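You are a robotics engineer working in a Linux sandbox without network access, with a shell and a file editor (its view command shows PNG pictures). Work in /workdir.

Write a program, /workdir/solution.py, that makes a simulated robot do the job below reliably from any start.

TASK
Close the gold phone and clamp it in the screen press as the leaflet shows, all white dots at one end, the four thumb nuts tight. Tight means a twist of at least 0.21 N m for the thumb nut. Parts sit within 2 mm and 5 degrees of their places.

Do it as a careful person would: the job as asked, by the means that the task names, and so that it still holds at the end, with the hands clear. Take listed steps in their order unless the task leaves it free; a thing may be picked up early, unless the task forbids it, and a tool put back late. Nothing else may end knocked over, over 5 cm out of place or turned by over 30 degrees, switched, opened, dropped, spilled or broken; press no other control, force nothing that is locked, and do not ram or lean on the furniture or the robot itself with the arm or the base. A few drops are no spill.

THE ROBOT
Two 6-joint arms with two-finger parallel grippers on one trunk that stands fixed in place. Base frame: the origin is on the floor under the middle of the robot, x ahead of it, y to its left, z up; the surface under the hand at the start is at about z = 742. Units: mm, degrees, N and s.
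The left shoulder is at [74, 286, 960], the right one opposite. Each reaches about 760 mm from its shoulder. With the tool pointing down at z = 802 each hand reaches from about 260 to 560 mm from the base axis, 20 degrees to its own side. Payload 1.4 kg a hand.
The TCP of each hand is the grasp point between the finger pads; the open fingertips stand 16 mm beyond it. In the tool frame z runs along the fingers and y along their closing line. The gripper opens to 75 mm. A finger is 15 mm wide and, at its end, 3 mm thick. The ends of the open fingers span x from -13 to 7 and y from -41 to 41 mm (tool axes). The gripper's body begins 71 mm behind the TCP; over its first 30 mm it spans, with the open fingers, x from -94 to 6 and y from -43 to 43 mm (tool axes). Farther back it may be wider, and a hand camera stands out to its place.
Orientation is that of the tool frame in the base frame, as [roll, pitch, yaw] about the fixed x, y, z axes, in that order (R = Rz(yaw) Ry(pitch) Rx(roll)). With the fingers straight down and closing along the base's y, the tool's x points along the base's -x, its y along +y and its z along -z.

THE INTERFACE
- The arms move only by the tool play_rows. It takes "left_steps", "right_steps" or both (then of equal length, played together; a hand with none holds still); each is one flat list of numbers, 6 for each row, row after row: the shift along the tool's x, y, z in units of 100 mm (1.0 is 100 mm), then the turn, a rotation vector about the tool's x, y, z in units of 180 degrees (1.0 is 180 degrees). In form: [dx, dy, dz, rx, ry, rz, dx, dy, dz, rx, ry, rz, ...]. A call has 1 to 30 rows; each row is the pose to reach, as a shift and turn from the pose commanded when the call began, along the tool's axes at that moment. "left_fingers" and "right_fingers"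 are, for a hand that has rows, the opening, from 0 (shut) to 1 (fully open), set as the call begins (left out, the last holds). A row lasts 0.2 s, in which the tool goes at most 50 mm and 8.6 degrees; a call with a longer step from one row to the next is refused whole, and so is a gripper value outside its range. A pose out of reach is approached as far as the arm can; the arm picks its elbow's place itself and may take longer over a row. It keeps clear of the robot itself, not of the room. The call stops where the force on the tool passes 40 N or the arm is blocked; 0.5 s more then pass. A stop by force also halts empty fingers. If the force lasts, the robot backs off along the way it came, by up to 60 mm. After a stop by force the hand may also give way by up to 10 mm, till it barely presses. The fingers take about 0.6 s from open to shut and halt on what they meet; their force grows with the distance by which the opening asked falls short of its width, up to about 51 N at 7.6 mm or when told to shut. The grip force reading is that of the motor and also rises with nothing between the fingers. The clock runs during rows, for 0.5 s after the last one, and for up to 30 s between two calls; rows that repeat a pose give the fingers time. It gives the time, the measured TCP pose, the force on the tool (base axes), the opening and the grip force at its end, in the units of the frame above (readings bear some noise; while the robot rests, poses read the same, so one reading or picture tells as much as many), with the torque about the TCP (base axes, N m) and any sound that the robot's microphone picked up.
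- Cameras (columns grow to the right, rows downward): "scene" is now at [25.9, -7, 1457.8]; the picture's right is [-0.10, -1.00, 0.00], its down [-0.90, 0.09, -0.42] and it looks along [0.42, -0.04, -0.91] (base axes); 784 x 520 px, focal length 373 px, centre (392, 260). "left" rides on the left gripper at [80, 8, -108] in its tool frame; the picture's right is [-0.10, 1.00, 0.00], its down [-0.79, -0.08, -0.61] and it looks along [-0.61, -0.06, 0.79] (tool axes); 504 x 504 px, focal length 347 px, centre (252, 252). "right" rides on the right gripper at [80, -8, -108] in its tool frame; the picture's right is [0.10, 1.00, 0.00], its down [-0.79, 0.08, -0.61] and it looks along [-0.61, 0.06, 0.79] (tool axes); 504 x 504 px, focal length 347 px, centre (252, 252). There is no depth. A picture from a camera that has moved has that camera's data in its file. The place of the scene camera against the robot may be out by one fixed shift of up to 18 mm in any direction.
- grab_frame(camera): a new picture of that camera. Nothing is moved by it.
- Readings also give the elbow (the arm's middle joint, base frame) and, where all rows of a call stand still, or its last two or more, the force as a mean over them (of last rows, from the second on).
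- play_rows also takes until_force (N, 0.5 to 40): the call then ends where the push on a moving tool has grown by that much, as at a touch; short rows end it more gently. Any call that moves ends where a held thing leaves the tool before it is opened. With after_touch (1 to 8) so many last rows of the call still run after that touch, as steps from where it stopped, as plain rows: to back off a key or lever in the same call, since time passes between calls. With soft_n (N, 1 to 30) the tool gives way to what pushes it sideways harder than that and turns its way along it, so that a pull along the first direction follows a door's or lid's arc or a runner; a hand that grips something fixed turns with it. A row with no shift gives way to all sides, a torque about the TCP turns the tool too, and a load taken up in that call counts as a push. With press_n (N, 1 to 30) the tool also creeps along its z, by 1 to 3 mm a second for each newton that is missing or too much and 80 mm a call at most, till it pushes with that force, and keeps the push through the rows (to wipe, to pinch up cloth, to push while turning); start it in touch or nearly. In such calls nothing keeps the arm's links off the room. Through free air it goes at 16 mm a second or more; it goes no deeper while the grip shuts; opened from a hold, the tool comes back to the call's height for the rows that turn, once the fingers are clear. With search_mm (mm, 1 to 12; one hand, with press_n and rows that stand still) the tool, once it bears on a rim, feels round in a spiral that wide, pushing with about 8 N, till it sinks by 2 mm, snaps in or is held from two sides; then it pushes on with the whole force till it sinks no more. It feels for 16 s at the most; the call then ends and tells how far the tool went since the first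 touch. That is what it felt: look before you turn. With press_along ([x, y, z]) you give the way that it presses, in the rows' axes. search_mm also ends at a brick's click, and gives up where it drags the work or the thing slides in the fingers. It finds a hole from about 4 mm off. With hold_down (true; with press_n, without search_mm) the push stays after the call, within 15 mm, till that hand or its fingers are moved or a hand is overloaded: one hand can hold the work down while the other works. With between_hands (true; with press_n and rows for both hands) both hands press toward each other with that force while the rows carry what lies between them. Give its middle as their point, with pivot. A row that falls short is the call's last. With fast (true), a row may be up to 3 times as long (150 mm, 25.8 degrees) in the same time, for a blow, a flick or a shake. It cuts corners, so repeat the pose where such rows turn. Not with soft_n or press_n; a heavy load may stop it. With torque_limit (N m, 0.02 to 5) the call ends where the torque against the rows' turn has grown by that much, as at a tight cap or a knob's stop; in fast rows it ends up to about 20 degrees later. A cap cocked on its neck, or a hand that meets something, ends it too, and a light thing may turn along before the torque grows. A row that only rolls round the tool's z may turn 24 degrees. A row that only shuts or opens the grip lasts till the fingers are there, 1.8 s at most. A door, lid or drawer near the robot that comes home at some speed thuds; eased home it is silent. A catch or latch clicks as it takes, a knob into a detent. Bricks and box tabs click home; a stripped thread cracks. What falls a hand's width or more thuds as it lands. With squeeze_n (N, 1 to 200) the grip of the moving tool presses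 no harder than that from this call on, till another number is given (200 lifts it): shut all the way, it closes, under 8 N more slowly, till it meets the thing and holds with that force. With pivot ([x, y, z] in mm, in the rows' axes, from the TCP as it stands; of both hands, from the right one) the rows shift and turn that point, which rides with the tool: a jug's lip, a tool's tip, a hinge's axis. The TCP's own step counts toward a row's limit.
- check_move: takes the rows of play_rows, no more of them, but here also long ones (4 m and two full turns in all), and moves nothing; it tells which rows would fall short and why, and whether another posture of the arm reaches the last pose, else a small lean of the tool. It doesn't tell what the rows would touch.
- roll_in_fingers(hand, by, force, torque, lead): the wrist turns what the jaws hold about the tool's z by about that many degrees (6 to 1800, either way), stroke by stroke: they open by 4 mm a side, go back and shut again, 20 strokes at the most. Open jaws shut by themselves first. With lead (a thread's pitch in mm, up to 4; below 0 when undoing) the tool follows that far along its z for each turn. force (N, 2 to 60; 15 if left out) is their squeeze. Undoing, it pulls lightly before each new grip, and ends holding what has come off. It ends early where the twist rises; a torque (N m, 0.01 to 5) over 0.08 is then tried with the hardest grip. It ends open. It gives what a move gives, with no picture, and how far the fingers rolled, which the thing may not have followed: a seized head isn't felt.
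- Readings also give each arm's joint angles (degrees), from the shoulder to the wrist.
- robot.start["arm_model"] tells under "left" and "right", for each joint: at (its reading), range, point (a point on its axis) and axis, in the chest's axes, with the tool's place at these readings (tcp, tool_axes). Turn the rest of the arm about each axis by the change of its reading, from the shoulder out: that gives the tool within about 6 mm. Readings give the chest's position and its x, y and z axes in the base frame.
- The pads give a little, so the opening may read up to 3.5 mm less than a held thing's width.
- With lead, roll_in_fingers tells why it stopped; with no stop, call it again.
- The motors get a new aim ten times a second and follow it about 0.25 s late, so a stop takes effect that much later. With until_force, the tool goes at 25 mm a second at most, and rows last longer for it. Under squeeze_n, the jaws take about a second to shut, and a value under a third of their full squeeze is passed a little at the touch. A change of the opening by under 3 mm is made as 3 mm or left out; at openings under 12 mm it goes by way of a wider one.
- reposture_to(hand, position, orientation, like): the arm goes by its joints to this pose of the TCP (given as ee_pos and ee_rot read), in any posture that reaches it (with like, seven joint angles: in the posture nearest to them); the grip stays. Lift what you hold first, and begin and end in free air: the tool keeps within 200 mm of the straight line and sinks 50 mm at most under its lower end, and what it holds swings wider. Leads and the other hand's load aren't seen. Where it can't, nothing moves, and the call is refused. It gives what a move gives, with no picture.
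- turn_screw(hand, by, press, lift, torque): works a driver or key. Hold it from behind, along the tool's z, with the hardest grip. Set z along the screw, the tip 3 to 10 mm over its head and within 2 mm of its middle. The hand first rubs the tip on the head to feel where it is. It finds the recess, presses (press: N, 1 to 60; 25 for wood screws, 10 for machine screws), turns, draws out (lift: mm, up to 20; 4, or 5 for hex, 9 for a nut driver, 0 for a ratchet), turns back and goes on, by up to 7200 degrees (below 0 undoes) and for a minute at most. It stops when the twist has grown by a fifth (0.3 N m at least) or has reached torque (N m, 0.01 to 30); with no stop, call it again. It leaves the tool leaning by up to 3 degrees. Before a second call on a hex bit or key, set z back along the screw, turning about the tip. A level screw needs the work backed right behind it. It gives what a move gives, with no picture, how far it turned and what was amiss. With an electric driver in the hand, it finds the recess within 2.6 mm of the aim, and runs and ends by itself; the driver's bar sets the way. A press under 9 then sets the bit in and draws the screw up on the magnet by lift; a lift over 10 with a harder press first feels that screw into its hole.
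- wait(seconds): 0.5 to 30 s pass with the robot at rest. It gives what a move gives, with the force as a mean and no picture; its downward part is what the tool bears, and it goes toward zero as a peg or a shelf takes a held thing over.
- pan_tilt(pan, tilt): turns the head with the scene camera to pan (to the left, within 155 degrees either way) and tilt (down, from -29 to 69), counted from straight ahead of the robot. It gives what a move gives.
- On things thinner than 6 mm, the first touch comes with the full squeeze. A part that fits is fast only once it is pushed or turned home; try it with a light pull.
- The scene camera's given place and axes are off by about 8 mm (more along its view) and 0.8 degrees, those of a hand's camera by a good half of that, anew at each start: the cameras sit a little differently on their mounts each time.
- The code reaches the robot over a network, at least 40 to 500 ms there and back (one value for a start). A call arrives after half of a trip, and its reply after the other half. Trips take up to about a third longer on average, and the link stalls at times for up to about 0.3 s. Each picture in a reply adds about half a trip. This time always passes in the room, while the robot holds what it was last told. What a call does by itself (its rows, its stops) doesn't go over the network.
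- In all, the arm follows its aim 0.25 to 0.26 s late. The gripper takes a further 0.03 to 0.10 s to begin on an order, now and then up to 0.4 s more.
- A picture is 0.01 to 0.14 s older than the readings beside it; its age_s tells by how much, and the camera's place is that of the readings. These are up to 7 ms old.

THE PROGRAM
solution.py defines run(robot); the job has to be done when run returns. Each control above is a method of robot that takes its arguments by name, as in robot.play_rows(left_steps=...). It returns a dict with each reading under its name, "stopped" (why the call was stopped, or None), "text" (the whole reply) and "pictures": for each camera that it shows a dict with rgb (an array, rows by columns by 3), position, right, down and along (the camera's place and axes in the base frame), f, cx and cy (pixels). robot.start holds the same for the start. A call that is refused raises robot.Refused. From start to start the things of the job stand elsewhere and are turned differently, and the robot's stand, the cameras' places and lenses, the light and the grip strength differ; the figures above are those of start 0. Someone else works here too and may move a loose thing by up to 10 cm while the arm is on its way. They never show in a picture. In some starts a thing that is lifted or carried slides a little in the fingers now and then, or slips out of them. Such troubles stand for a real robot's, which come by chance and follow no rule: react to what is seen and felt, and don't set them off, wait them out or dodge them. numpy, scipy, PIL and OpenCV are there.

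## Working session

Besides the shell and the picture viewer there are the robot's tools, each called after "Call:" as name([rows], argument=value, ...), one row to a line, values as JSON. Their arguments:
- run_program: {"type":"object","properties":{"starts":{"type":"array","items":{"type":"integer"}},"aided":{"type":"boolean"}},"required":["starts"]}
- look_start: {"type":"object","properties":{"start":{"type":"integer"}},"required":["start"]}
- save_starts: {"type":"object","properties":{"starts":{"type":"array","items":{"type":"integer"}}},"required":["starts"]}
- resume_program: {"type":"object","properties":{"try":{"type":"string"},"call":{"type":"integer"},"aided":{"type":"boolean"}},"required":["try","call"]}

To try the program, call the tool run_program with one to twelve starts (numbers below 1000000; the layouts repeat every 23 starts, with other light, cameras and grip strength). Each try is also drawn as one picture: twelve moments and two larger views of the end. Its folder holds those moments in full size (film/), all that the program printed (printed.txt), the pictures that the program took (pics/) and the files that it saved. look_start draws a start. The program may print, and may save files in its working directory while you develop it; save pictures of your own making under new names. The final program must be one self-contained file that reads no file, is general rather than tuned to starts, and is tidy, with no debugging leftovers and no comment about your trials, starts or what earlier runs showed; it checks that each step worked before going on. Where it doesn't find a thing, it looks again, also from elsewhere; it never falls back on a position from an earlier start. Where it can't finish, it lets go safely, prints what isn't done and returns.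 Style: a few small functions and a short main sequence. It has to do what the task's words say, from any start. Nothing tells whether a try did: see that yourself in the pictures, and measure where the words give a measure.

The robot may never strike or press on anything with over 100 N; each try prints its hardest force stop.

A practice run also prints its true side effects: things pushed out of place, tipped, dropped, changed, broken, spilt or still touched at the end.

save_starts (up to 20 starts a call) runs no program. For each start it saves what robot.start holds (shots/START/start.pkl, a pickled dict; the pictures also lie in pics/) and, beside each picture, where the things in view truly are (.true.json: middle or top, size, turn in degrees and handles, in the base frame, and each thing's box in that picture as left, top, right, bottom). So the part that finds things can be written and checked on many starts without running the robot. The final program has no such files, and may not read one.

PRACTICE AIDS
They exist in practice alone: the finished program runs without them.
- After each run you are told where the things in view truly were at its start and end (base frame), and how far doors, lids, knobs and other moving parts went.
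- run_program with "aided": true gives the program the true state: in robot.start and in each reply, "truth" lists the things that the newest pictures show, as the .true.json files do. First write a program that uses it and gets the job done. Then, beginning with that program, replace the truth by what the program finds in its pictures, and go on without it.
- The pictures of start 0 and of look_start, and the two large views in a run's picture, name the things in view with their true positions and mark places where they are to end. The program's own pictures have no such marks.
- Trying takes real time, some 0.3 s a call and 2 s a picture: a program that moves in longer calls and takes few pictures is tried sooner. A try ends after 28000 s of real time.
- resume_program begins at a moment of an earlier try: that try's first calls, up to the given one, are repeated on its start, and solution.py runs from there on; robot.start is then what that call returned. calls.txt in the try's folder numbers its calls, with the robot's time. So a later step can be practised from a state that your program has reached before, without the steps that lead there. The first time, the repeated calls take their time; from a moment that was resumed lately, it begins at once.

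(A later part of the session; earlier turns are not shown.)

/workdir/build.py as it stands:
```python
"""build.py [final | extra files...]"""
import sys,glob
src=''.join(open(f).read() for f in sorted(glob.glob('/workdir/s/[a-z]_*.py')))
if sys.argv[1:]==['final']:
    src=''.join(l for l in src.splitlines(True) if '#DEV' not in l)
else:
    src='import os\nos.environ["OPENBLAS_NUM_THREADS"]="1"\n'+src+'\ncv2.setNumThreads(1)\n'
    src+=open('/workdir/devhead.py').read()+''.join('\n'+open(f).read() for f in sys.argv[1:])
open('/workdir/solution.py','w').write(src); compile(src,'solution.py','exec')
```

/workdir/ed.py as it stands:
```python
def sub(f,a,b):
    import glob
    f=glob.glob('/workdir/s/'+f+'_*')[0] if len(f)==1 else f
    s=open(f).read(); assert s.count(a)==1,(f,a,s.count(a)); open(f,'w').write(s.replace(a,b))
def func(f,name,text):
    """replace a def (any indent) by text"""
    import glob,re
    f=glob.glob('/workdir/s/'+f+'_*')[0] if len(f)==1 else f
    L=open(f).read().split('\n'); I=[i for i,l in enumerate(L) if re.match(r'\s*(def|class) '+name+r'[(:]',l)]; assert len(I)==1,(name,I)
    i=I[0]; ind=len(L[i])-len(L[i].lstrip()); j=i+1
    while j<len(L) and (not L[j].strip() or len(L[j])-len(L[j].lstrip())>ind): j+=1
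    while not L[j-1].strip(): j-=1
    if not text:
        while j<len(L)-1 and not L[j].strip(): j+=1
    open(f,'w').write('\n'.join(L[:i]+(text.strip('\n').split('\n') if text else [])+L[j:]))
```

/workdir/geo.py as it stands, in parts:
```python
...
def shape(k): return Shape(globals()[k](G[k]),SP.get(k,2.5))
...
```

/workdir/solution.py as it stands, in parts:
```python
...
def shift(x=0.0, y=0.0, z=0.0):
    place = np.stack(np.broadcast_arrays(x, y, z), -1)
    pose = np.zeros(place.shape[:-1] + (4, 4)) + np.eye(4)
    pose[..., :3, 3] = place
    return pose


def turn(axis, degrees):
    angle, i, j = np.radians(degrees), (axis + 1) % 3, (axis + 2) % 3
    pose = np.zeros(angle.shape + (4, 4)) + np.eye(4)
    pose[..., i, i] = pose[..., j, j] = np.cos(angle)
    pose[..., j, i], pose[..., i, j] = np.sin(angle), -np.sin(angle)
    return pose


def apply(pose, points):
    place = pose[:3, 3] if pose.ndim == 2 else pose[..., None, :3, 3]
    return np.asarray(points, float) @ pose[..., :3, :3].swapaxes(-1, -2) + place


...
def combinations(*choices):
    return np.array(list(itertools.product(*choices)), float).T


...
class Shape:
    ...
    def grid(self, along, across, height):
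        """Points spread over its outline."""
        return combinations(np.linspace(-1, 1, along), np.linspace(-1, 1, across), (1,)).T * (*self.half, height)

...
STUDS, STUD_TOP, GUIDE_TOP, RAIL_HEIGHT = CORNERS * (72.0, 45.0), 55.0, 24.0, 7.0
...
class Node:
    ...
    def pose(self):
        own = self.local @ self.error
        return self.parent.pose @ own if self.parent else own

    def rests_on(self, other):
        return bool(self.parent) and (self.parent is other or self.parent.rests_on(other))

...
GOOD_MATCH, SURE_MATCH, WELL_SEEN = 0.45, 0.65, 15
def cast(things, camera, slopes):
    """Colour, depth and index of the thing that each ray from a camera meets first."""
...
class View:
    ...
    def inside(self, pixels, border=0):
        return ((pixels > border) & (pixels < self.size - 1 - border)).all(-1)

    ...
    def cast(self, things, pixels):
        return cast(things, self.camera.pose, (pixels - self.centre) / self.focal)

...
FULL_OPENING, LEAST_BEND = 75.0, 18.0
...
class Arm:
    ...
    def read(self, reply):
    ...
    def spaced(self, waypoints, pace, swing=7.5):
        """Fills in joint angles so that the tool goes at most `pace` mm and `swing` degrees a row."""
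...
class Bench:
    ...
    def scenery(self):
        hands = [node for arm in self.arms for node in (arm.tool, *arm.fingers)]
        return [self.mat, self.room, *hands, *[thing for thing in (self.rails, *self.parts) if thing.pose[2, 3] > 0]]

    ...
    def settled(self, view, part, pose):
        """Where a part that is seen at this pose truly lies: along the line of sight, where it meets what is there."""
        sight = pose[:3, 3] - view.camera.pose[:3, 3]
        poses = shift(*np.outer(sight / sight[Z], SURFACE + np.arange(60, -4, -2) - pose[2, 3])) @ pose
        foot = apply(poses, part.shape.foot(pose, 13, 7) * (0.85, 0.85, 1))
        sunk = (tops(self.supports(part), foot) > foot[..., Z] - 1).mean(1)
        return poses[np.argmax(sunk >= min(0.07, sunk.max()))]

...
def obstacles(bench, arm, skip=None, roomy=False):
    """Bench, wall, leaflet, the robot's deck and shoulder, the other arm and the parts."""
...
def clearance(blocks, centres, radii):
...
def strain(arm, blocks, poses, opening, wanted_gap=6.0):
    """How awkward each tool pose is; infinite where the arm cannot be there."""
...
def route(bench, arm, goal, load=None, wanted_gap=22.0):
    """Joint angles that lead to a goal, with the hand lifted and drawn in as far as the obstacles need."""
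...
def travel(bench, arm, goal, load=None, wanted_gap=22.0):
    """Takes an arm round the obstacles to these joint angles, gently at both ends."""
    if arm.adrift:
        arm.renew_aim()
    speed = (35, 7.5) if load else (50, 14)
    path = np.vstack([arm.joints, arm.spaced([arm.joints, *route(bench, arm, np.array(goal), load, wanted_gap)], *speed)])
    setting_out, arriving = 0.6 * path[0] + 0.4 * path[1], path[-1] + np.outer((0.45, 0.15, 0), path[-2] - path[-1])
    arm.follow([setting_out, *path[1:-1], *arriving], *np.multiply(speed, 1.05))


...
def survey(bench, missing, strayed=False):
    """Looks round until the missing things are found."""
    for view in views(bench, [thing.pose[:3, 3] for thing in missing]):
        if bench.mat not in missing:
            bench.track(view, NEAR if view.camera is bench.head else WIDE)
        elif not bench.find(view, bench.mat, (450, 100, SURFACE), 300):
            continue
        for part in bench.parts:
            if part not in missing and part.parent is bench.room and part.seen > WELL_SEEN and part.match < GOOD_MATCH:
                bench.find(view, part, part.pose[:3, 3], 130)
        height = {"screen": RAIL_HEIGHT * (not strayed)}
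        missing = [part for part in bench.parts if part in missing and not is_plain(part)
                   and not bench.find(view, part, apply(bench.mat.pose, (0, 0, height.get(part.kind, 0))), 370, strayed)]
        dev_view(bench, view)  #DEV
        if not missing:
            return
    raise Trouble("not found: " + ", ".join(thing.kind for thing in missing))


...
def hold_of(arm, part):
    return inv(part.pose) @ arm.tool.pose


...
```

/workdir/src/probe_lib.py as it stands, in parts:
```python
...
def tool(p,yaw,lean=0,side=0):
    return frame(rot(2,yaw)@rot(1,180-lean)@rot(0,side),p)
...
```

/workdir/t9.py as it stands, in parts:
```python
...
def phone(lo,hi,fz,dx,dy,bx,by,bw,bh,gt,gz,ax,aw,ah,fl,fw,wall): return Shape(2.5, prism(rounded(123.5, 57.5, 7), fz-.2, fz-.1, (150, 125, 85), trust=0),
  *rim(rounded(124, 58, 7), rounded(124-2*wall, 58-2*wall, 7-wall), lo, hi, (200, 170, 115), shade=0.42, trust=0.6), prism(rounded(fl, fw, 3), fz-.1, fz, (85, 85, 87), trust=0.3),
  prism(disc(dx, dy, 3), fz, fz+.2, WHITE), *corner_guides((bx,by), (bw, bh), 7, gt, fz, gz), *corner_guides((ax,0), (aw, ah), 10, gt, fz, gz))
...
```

```bash
cd /workdir && cat s/f_bench.py s/j_nuts.py
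```

```text
# ---------------------------------------------------------------- the bench as the robot knows it

KINDS = ("base", "plate", "pad", "pad", "screen", "phone", "battery", "nut", "nut", "nut", "nut", "board")
LYING = (4, 4, 0.1, 0.1, 0.1, 5)
EXACT, NOWHERE = np.zeros(6), shift(z=-SURFACE)
LEAST_MERIT = {"mat": 1.02, "nut": 1.15, "battery": 1.05, "board": 0.85, "phone": 0.75}


class Bench:
    """The robot, the mat and the parts, and the ways to look at them."""

    def __init__(self, robot):
        self.robot, self.belief, self.vain_pushes = robot, Belief(), []
        self.room = Node(self.belief, None, np.eye(4), EXACT, DECK)
        self.arms = [Arm(robot, side, self.room) for side in SHOULDER]
        self.arms[1].other, self.arms[0].other = self.arms
        self.head, self.place = (Node(self.belief, self.room, np.eye(4), EXACT) for _ in range(2))
        self.mat, self.rails, *self.parts = [Node(self.belief, self.room, NOWHERE, EXACT, SHAPES[kind], kind)
                                             for kind in ("mat", "rails", *KINDS)]
        self.base, self.screen, self.phone = (self.parts[KINDS.index(kind)] for kind in ("base", "screen", "phone"))

    def scenery(self):
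        hands = [node for arm in self.arms for node in (arm.tool, *arm.fingers)]
        return [self.mat, self.room, *hands, *[thing for thing in (self.rails, *self.parts) if thing.pose[2, 3] > 0]]

    def picture(self, arm):
        """A view from a hand, taken once the arm has stopped swinging."""
        for _ in range(5):
            picture = self.robot.grab_frame(camera=arm.side)["pictures"][arm.side]
            swing = to_twist(inv(arm.measured @ arm.camera.local) @ camera_pose(picture))
            if norm(swing[:3]) < 2 and norm(swing[3:]) < 0.35:
                break
            dev_log("  swinging", swing)  #DEV
            arm.rest()
        travelled = norm((arm.joints - arm.pictured) * (1, 1, 0.5, 0.5, 0.5, 0.3))
        arm.tool.forget(min(1.0, 0.1 + travelled / 40), SLACK)
        arm.pictured = arm.joints
        return View(picture, arm.camera)

    def overview(self, pan, down):
        self.robot.pan_tilt(pan=pan, tilt=down)
        self.robot.wait(seconds=0.5)
        picture = self.robot.grab_frame(camera="scene")["pictures"]["scene"]
        self.head.hang(self.room, camera_pose(picture), (12, 12, 15, 0.6, 0.6, 0.6))
        return View(picture, self.head)

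    def track(self, view, schedule):
        """Fits all that is known to a view, and turns round the parts that show their mark at the other end."""
        things = self.scenery()
        wanted = [thing for thing in things if thing.kind != "robot" or thing.parent is view.camera.parent]
        align(view, things, wanted, schedule)
        for part in self.parts:
            marked = part.kind not in SYMMETRY and part.parent is self.room and view.camera is not self.head
            if marked and part.seen > WELL_SEEN and part.match > GOOD_MATCH and view.shows_reversed(things, part):
                dev_log("REVERSED", part.kind)  #DEV
                self.lay(part, part.pose @ turn(Z, 180.0))
                align(view, things, [part], NEAR)
        dev_view(self, view)  #DEV

    def look(self, arm, part):
        """Updates the belief from a hand's view; with more doubt if the part at work or the press fits poorly."""
        view, before = self.picture(arm), self.belief.save()
        self.track(view, NEAR)
        matches = {thing: thing.match for thing in (part, self.base) if thing.seen > WELL_SEEN}
        if min(matches.values(), default=1) < SURE_MATCH:
            first = self.belief.save()
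            self.belief.restore(before)
            arm.tool.doubt((3, 3, 3, 0.7, 0.7, 0.7))
            self.base.doubt((3, 3, 0, 0, 0, 3))
            part.doubt((4, 4, 1.5, 3, 3, 6))
            self.track(view, WIDE)
            dev_log("  second look", list(matches.values()), [thing.match for thing in matches])  #DEV
            if sum(thing.match - match for thing, match in matches.items()) < 0.08:
                self.belief.restore(first)
        return view

    def lay(self, part, pose):
        """Takes a part to lie at a pose: flat if that is all on the mat, else the more roughly the more it leans."""
        corners = apply(inv(self.mat.pose) @ pose, part.shape.foot(pose, 2, 2))
        flat = part is self.mat or (np.abs(corners) < (*(self.mat.shape.half + 3), 1)).all()
        lean = min(8.0, 2.5 + tilt(pose) / 4)
        part.hang(self.room, pose, LYING if flat else (4, 4, 1 + lean / 4, lean, lean, 3 + lean))

    def on_bench(self, pose, margin=0):
        x, y, _ = apply(inv(self.mat.pose), pose[:3, 3])
        return abs(x) < 210 - margin and margin - 320 < y < 290 - margin

    def supports(self, part):
        return [thing for thing in self.scenery() if thing.kind != "robot" and thing is not part and not thing.rests_on(part)]

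    def settled(self, view, part, pose):
        """Where a part that is seen at this pose truly lies: along the line of sight, where it meets what is there."""
        sight = pose[:3, 3] - view.camera.pose[:3, 3]
        poses = shift(*np.outer(sight / sight[Z], SURFACE + np.arange(60, -4, -2) - pose[2, 3])) @ pose
        foot = apply(poses, part.shape.foot(pose, 13, 7) * (0.85, 0.85, 1))
        sunk = (tops(self.supports(part), foot) > foot[..., Z] - 1).mean(1)
        return poses[np.argmax(sunk >= min(0.07, sunk.max()))]

    def perches(self, view, part, pose):
        """The ways in which a part that is seen at this pose may lean on other things."""
        steps = {"nut": (20, 45, 90), "board": (18, 38, 58), "battery": (18, 38, 58)}.get(part.kind, (10, 24))
        way, angle = combinations(range(0, 360, 45), steps)
        leaning = shift(z=0.6 * part.shape.face) @ turn(Z, way) @ turn(X, angle) @ turn(Z, -way) @ shift(z=-0.6 * part.shape.face)
        return [self.settled(view, part, one) for one in pose @ leaning]

    def try_pose(self, view, part, pose, strayed):
        """How well a part fits a view when it is matched from this pose on, and the belief that results."""
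        before = self.belief.save()
        for _ in range(1 + (tilt(pose) > 30)):
            self.lay(part, pose)
            align(view, self.scenery(), [part], NEAR if view.camera is not self.head or part is self.mat else FINE)
            pose = part.pose
        hidden = strayed and part.kind != "nut" and not view.shows_face(self.scenery(), part)
        credible = part.seen > WELL_SEEN / (1 + (part is self.mat)) and not hidden
        result = part.match * credible, self.belief.save()
        self.belief.restore(before)
        return result

    def check_side(self, view, nut):
        """Takes a nut to lie the other way up if that fits the view better."""
        match, belief = self.try_pose(view, nut, nut.pose @ nut.shape.upturned(), False)
        if match > max(SURE_MATCH, nut.match, self.try_pose(view, nut, nut.pose, False)[0]):
            dev_log("OTHER SIDE", match, nut.match)  #DEV
            self.belief.restore(belief)

    def guesses(self, view, part, around, radius, strayed):
        """Likeness and pose of the few spots in a view that look most like a part."""
        before = self.belief.save()
        ground = [thing for thing in self.scenery() if thing is not part and (thing is self.mat or thing.rests_on(part))]
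        others = [thing for thing in self.scenery()
                  if thing not in (part, *ground) and (not strayed or thing.kind in ("robot", part.kind))]
        found, may_flip = [], strayed and part.kind in ("board", "battery")
        for attitude, least in ((np.eye(4), 0.12), (part.shape.upturned(), 0.45))[:1 + may_flip]:
            part.hang(self.room, shift(*around) @ turn(Z, heading(part.pose)), LYING)
            found += [(likeness, pose) for likeness, pose in likely_poses(view, part, attitude, ground, others, radius)
                      if likeness > least and (self.on_bench(pose) if ground else pose[:2, 0] @ pose[:2, 3] > 0)]
        self.belief.restore(before)
        found.sort(key=lambda guess: -guess[0])
        return [(likeness, pose) for likeness, pose in found[:3] if likeness > 0.7 * found[0][0]]

    def find(self, view, part, around, radius, strayed=False):
        """Seeks a part in a view, near a point at the height of its foot. One that has strayed may lie on others."""
        def rate(likeness, poses):
            for pose in poses:
                match, belief = self.try_pose(view, part, pose, strayed)
                options.append((match + likeness, belief))
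                dev_find(self, part, belief, match, likeness)  #DEV

        least = LEAST_MERIT.get(part.kind, 0.9) + 0.1 * (strayed and part.kind != "nut")
        options, guesses = [(least, self.belief.save())], self.guesses(view, part, around, radius, strayed)
        for likeness, pose in guesses:
            rate(likeness, [pose, self.settled(view, part, pose)] if strayed else [pose])
        for likeness, pose in guesses[:2]:
            if strayed and part is not self.base and max(merit for merit, _ in options) < likeness + 0.85:
                rate(likeness - 0.1, self.perches(view, part, pose))
        merit, belief = max(options, key=lambda option: option[0])
        self.belief.restore(belief)
        dev_log("found" if merit > least else "not found", part.kind, part.pose[:3, 3], heading(part.pose), tilt(part.pose), part.match, merit, len(options))  #DEV
        return merit > least


# ---------------------------------------------------------------- thumb nuts

PITCH, THREAD_START, NEARLY_HOME = 1.25, 48.5, 6 * 360 - 15
NUT_OPENING, NUT_CORNERS, STROKE_STEP = 42.0, 26.0, 7.5
TIGHT, TAUT = 0.34, 0.08


def plan_strokes(bench, nut, spans):
    """The arm and its holds round a nut, clockwise, that make the longest and easiest stroke of these."""
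    options = []
    for arm, lean in itertools.product(bench.arms, (8.0, 16.0, 24.0, 32.0)):
        azimuths = bearing_of(arm.side, nut.pose[:3, 3]) - heading(nut.pose) - STROKE_STEP * np.arange(-15, 16)
        holds = leaning_holds(0.0, 6.0, azimuths, lean)
        cost = strain(arm, obstacles(bench, arm, nut), nut.pose @ holds, NUT_OPENING, 10) + 0.3 * is_parked(arm)
        for count in np.int64(np.divide(spans, STROKE_STEP)):
            for span in (slice(first, first + count + 1) for first in range(len(cost) - count)):
                options.append(((1 + cost[span].mean() + cost[span].max() ** 2 + lean / 60) / count, arm, holds[span]))
    cost, arm, holds = min(options, key=lambda option: option[0])
    dev_log("strokes", cost, arm.side, len(holds), 180 - tilt(holds[0]))  #DEV
    if not np.isfinite(cost):
        raise Trouble("a nut cannot be reached")
    return arm, holds


def reach_nut(bench, arm, nut, hold):
    park(bench, arm.other)
    if abs(arm.opening - NUT_OPENING) > 3:
        arm.grip(NUT_OPENING)
    travel(bench, arm, raised(arm, nut.pose @ hold, LIFT))
    bench.base.doubt((1, 1, 0, 0, 0, 1))
    bench.look(arm, nut)
    check_press(bench)
    arm.steer(nut.pose @ hold, 2, 1.2)


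def wind(nut, degrees):
    nut.wound += degrees
    nut.local = nut.local @ shift(z=-PITCH * degrees / 360)


def turned_since(arm, start):
    return (10 - heading(arm.tool.pose @ inv(start))) % 360 - 10


def stroke(arm, nut, degrees):
    """Grips a nut lightly and turns it clockwise; the first stroke presses it onto the thread."""
    start, (swing, press) = arm.tool.pose, (23, 1) if nut.wound else (12, 3)
    angles = np.linspace(0, -degrees - 1, int(degrees / swing) + 2)[1:]
    path = arm.solve(shift(z=-press) @ nut.pose @ turn(Z, angles) @ hold_of(arm, nut))
    try:
        arm.follow(np.minimum(path, JOINT_HIGH), 60, swing + 1, **arm.fingers_to(0, 20))
    finally:
        wind(nut, turned_since(arm, start) * is_holding(arm, nut))
        dev_log("stroke", degrees, nut.wound, arm.opening, arm.twist, arm.miss(arm.frames(path[-1])[-1]), dev_truth(arm.robot, nut))  #DEV
    if not is_holding(arm, nut):
        raise Trouble("a nut was not gripped")
    arm.own_twist += 0.1 * np.clip(arm.twist, -0.1, 0.1)


def swing_back(arm, nut, holds):
    path = arm.solve(shift(z=1) @ nut.pose @ holds[::3])
    arm.follow(path[path[:, 5] < max(arm.joints[5] - 5, path[1, 5])][::-1], 60, 24, **arm.fingers_to(NUT_OPENING))
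    arm.steer(nut.pose @ holds[0], 2.5, 2)


def check_height(bench, arm, nut):
    """Takes back counted turns which a nut is seen not to have made."""
    nut.forget(1.0, (0.1, 0.1, 1.5, 0.1, 0.1, 0.1))
    bench.look(arm, nut)
    behind = nut.error[2, 3]
    dev_log("  behind", behind, nut.match)  #DEV
    nut.forget(1.0, (0.1, 0.1, 0.3, 0.1, 0.1, 0.1))
    if behind > 1.5:
        wind(nut, -min(nut.wound, (behind - 0.7) * 360 / PITCH))


def run_down(bench, nut):
    """Winds a nut down until it is nearly home. Any farther, and it would tilt the plate."""
    arm, holds = plan_strokes(bench, nut, (45, 90, 135, 180, 225))
    reach_nut(bench, arm, nut, holds[0])
    for _ in range(60):
        stroke(arm, nut, np.clip(NEARLY_HOME - nut.wound, 5, STROKE_STEP * (len(holds) - 1)))
        if nut.wound > NEARLY_HOME - 12:
            check_height(bench, arm, nut)
        if nut.wound > NEARLY_HOME - 12:
            withdraw(arm, **arm.fingers_to(NUT_OPENING))
            return True
        swing_back(arm, nut, holds)
    raise Trouble("a nut does not run down")


def grip_flats(arm, nut, holds):
    """Takes the hardest grip, a little farther round if the fingers met the nut's corners."""
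    arm.grip(0)
    if arm.opening > NUT_CORNERS:
        arm.grip(NUT_OPENING)
        arm.steer(nut.pose @ holds[3], 2, 1.2)
        arm.grip(0)
    if not is_holding(arm, nut):
        raise Trouble("a nut was not gripped")


def tighten(bench, nut, most):
    """Turns a nut in small steps until the wrist feels it tight. Tells by how many degrees it gave way."""
    arm, holds = plan_strokes(bench, nut, (45, most + 30))
    reach_nut(bench, arm, nut, holds[0])
    grip_flats(arm, nut, holds)
    slack, hold, angle = arm.tool.pose, hold_of(arm, nut), 0.0
    while arm.twist < TIGHT and angle < STROKE_STEP * (len(holds) - 4):
        if arm.twist < TAUT:
            slack = arm.tool.pose
        angle += 0.7 + 5 * (TIGHT - max(arm.twist, -TAUT))
        arm.play([arm.solve(shift(z=1) @ nut.pose @ turn(Z, -angle) @ hold)])
        dev_log("  twist", arm.twist, heading(arm.tool.pose), arm.opening, arm.miss(nut.pose @ holds[0])[2], dev_truth(arm.robot, nut))  #DEV
    given = max(1.0, turned_since(arm, slack)) if arm.twist >= TIGHT else most
    dev_log("tightened", given, arm.twist, arm.opening, arm.own_twist, "low", arm.miss(nut.pose @ holds[0])[2])  #DEV
    withdraw(arm, **arm.fingers_to(NUT_OPENING))
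    dev_mark(bench, "tight")  #DEV
    return given


def fit_nut(bench, nut, stud):
    fit(bench, nut, bench.base, Seat((*stud, THREAD_START), guides=8, play=2.2))
    nut.hang(bench.base, shift(*stud, THREAD_START), (0.1, 0.1, 0.3, 0.1, 0.1, 0.1))
    persist(bench, bench.base, lambda _: run_down(bench, nut), 6)
    dev_mark(bench, "run down")  #DEV


def tighten_all(bench, nuts):
    """Tightens the nuts crosswise, a little at a time, until a whole round finds each one tight."""
    for most in (30, 45, 60, 90, 90, 90, 90, 90):
        if max(persist(bench, bench.base, lambda _: tighten(bench, nut, most), 4) for nut in nuts) < 6:
            return
    raise Trouble("the nuts do not stay tight")
```

```bash
cd /workdir && python3 build.py final && wc solution.py && grep -n -i "dev\|#" solution.py | grep -v "^[0-9]*:# ---" ; awk 'length>125{print FILENAME":"FNR": "length}' solution.py; python3 - <<'EOF'
import ast,re,collections
src=open('/workdir/solution.py').read(); t=ast.parse(src)
words=collections.Counter(re.findall(r'[A-Za-z_]\w*',src))
names=set()
for n in ast.walk(t):
    if isinstance(n,(ast.FunctionDef,ast.ClassDef)): names.add(n.name)
    if isinstance(n,ast.Name) and isinstance(n.ctx,ast.Store): names.add(n.id)
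    if isinstance(n,ast.Attribute) and isinstance(n.ctx,ast.Store): names.add(n.attr)
    if isinstance(n,ast.alias): names.add((n.asname or n.name))
    if isinstance(n,ast.arg): names.add(n.arg)
print('once:',[n for n in names if words[n]<2])
for f in ast.walk(t):
    if isinstance(f,ast.FunctionDef):
        st={n.id for n in ast.walk(f) if isinstance(n,ast.Name) and isinstance(n.ctx,ast.Store)}|{a.arg for a in f.args.args}
        ld={n.id for n in ast.walk(f) if isinstance(n,ast.Name) and isinstance(n.ctx,ast.Load)}
        u=st-ld-{'_','self'}
        if u: print(f.name,u)
print(max((f.end_lineno-f.lineno+1,f.name) for f in ast.walk(t) if isinstance(f,ast.FunctionDef)))
EOF
```

```text
 1789 11165 89627 solution.py
solution.py:407: 129
solution.py:864: 126
solution.py:878: 130
solution.py:1447: 130
solution.py:1564: 126
once: []
(30, 'likely_poses')
```

```bash
cd /workdir && awk 'length>122{print FNR": "$0}' solution.py
```

```text
407:         return abs(eye[Z]) > 0.35 * norm(eye) and (self.inside(pixels) & np.isin(self.cast(things, pixels)[2], own)).mean() > 0.5
864:         return [thing for thing in self.scenery() if thing.kind != "robot" and thing is not part and not thing.rests_on(part)]
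878:         leaning = shift(z=0.6 * part.shape.face) @ turn(Z, way) @ turn(X, angle) @ turn(Z, -way) @ shift(z=-0.6 * part.shape.face)
966:     return part.kind in ("board", "battery") and (np.abs(apply(inv(bench.phone.pose), part.pose[:3, 3])) < (60, 27, 6)).all()
1037:     azimuth, lean, distance, short = combinations(range(0, 360, 20), range(-12, 37, 12), (70, 100, 135, 170), (0, 50, 100))
1119:     cost = np.minimum(strain(arm, obstacles(bench, arm, part, roomy=True), poses, opening, 25), (np.inf, np.inf, 10)).sum(1)
1168:     side, along, slant, length, gap = combinations(range(0, 360, 90), (-0.7, 0, 0.7), range(-40, 41, 20), (25, 45), (12, 20))
1204:     crowded = np.maximum(0, 4 - clearance(obstacles(bench, bench.arms[0], part), apply(ends, part.shape.grid(9, 5, 1)), 0))
1447:         return shift(*aside * np.cross(arm.tool.pose[:3, Y], (0, 0, 1))) @ bench.place.pose @ shift(z=height) @ hold_of(arm, part)
1528:     lost = [thing for thing in (bench.base, part) if thing.match < GOOD_MATCH and (thing is part or thing.seen > WELL_SEEN)]
1564:     excess = max(norm(off.mean(0)[:2]) - seat.play - 0.5, np.abs(off).max() - 3.5, off[:, Z].max() - 1.3 - 0.06 * seat.guides)
```

```bash
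cd /workdir && cat > e10.py <<'EOF'
from ed import *
sub('d','''        return abs(eye[Z]) > 0.35 * norm(eye) and (self.inside(pixels) & np.isin(self.cast(things, pixels)[2], own)).mean() > 0.5
''','''        in_sight = self.inside(pixels) & np.isin(self.cast(things, pixels)[2], own)
        return abs(eye[Z]) > 0.35 * norm(eye) and in_sight.mean() > 0.5
''')
sub('f','''        return [thing for thing in self.scenery() if thing.kind != "robot" and thing is not part and not thing.rests_on(part)]
''','''        return [thing for thing in self.scenery()
                if thing.kind != "robot" and thing is not part and not thing.rests_on(part)]
''')
sub('f','''        leaning = shift(z=0.6 * part.shape.face) @ turn(Z, way) @ turn(X, angle) @ turn(Z, -way) @ shift(z=-0.6 * part.shape.face)
        return [self.settled(view, part, one) for one in pose @ leaning]
''','''        hinges = shift(z=0.6 * part.shape.face) @ turn(Z, way)
        return [self.settled(view, part, one) for one in pose @ hinges @ turn(X, angle) @ inv(hinges)]
''')
sub('g','''    return part.kind in ("board", "battery") and (np.abs(apply(inv(bench.phone.pose), part.pose[:3, 3])) < (60, 27, 6)).all()
''','''    offset = apply(inv(bench.phone.pose), part.pose[:3, 3])
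    return part.kind in ("board", "battery") and (np.abs(offset) < (60, 27, 6)).all()
''')
sub('g','''    azimuth, lean, distance, short = combinations(range(0, 360, 20), range(-12, 37, 12), (70, 100, 135, 170), (0, 50, 100))
''','''    azimuth, lean, distance, short = combinations(range(0, 360, 20), range(-12, 37, 12),
                                                  (70, 100, 135, 170), (0, 50, 100))
''')
sub('g','''    cost = np.minimum(strain(arm, obstacles(bench, arm, part, roomy=True), poses, opening, 25), (np.inf, np.inf, 10)).sum(1)
''','''    costs = strain(arm, obstacles(bench, arm, part, roomy=True), poses, opening, 25)
    cost = np.minimum(costs, (np.inf, np.inf, 10)).sum(1)
''')
sub('g','''    side, along, slant, length, gap = combinations(range(0, 360, 90), (-0.7, 0, 0.7), range(-40, 41, 20), (25, 45), (12, 20))
''','''    side, along, slant, length, gap = combinations(range(0, 360, 90), (-0.7, 0, 0.7), range(-40, 41, 20),
                                                   (25, 45), (12, 20))
''')
sub('g','''    crowded = np.maximum(0, 4 - clearance(obstacles(bench, bench.arms[0], part), apply(ends, part.shape.grid(9, 5, 1)), 0))
    least, plan = np.inf, None
''','''    room = clearance(obstacles(bench, bench.arms[0], part), apply(ends, part.shape.grid(9, 5, 1)), 0)
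    crowded, least, plan = np.maximum(0, 4 - room), np.inf, None
''')
sub('i','''        return shift(*aside * np.cross(arm.tool.pose[:3, Y], (0, 0, 1))) @ bench.place.pose @ shift(z=height) @ hold_of(arm, part)
''','''        outward = np.cross(arm.tool.pose[:3, Y], (0, 0, 1))
        return shift(*aside * outward) @ bench.place.pose @ shift(z=height) @ hold_of(arm, part)
''')
sub('i','''    lost = [thing for thing in (bench.base, part) if thing.match < GOOD_MATCH and (thing is part or thing.seen > WELL_SEEN)]
''','''    lost = [thing for thing in (bench.base, part)
            if thing.match < GOOD_MATCH and (thing is part or thing.seen > WELL_SEEN)]
''')
sub('i','''    excess = max(norm(off.mean(0)[:2]) - seat.play - 0.5, np.abs(off).max() - 3.5, off[:, Z].max() - 1.3 - 0.06 * seat.guides)
''','''    excess = max(norm(off.mean(0)[:2]) - seat.play - 0.5, np.abs(off).max() - 3.5,
                 off[:, Z].max() - 1.3 - 0.06 * seat.guides)
''')
EOF
PYTHONPATH=. python3 e10.py 2>&1 | tail -3 && python3 build.py final && awk 'length>120{print FNR": "$0}' solution.py
```

```text
234:                    *rim(rounded(124, 58, 7), rounded(120.4, 54.4, 5.2), 1.2, 6.4, (200, 170, 115), shade=0.42, trust=0.6),
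905:         ground = [thing for thing in self.scenery() if thing is not part and (thing is self.mat or thing.rests_on(part))]
1257:     path = np.vstack([arm.joints, arm.spaced([arm.joints, *route(bench, arm, np.array(goal), load, wanted_gap)], *speed)])
1289:     cost = 100 * strain(arm, obstacles(bench, arm, roomy=True), poses, FULL_OPENING, 70) - np.exp(-5 * off ** 2) @ weights
1325:                    and not bench.find(view, part, apply(bench.mat.pose, (0, 0, height.get(part.kind, 0))), 370, strayed)]
1470:         if max(np.abs(off[:, :2]).max() / seat.play, (off[:, Z].mean() - seat.gap) / (0.8 + 0.06 * seat.guides)) < leeway:
```

```bash
cd /workdir && cat > e10.py <<'EOF'
from ed import *
sub('b','''1.2, 6.4, (200, 170, 115), shade=0.42, trust=0.6),
''','''1.2, 6.4, (200, 170, 115),
                        shade=0.42, trust=0.6),
''')
sub('f','''        ground = [thing for thing in self.scenery() if thing is not part and (thing is self.mat or thing.rests_on(part))]
''','''        ground = [thing for thing in self.scenery()
                  if thing is not part and (thing is self.mat or thing.rests_on(part))]
''')
sub('h','''    speed = (35, 7.5) if load else (50, 14)
    path = np.vstack([arm.joints, arm.spaced([arm.joints, *route(bench, arm, np.array(goal), load, wanted_gap)], *speed)])
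''','''    speed, way = (35, 7.5) if load else (50, 14), route(bench, arm, np.array(goal), load, wanted_gap)
    path = np.vstack([arm.joints, arm.spaced([arm.joints, *way], *speed)])
''')
sub('h','''    cost = 100 * strain(arm, obstacles(bench, arm, roomy=True), poses, FULL_OPENING, 70) - np.exp(-5 * off ** 2) @ weights
''','''    shown = np.exp(-5 * off ** 2) @ weights
    cost = 100 * strain(arm, obstacles(bench, arm, roomy=True), poses, FULL_OPENING, 70) - shown
''')
sub('h','''        height = {"screen": RAIL_HEIGHT * (not strayed)}
''','''        middle, on_rails = apply(bench.mat.pose, [(0, 0, 0), (0, 0, RAIL_HEIGHT * (not strayed))])
''')
sub('h','''apply(bench.mat.pose, (0, 0, height.get(part.kind, 0))), 370''','''on_rails if part is bench.screen else middle, 370''')
sub('i','''        if max(np.abs(off[:, :2]).max() / seat.play, (off[:, Z].mean() - seat.gap) / (0.8 + 0.06 * seat.guides)) < leeway:
''','''        beside, above = np.abs(off[:, :2]).max(), off[:, Z].mean() - seat.gap
        if beside < leeway * seat.play and above < leeway * (0.8 + 0.06 * seat.guides):
''')
EOF
PYTHONPATH=. python3 e10.py 2>&1 | tail -3 && python3 build.py final && awk 'length>120{print FNR": "$0}' solution.py; sed -n '/^def survey/,/^def calibrate/p' solution.py
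```

```text
def survey(bench, missing, strayed=False):
    """Looks round until the missing things are found."""
    for view in views(bench, [thing.pose[:3, 3] for thing in missing]):
        if bench.mat not in missing:
            bench.track(view, NEAR if view.camera is bench.head else WIDE)
        elif not bench.find(view, bench.mat, (450, 100, SURFACE), 300):
            continue
        for part in bench.parts:
            if part not in missing and part.parent is bench.room and part.seen > WELL_SEEN and part.match < GOOD_MATCH:
                bench.find(view, part, part.pose[:3, 3], 130)
        middle, on_rails = apply(bench.mat.pose, [(0, 0, 0), (0, 0, RAIL_HEIGHT * (not strayed))])
        missing = [part for part in bench.parts if part in missing and not is_plain(part)
                   and not bench.find(view, part, on_rails if part is bench.screen else middle, 370, strayed)]
        if not missing:
            return
    raise Trouble("not found: " + ", ".join(thing.kind for thing in missing))


def calibrate(bench, arm):
```

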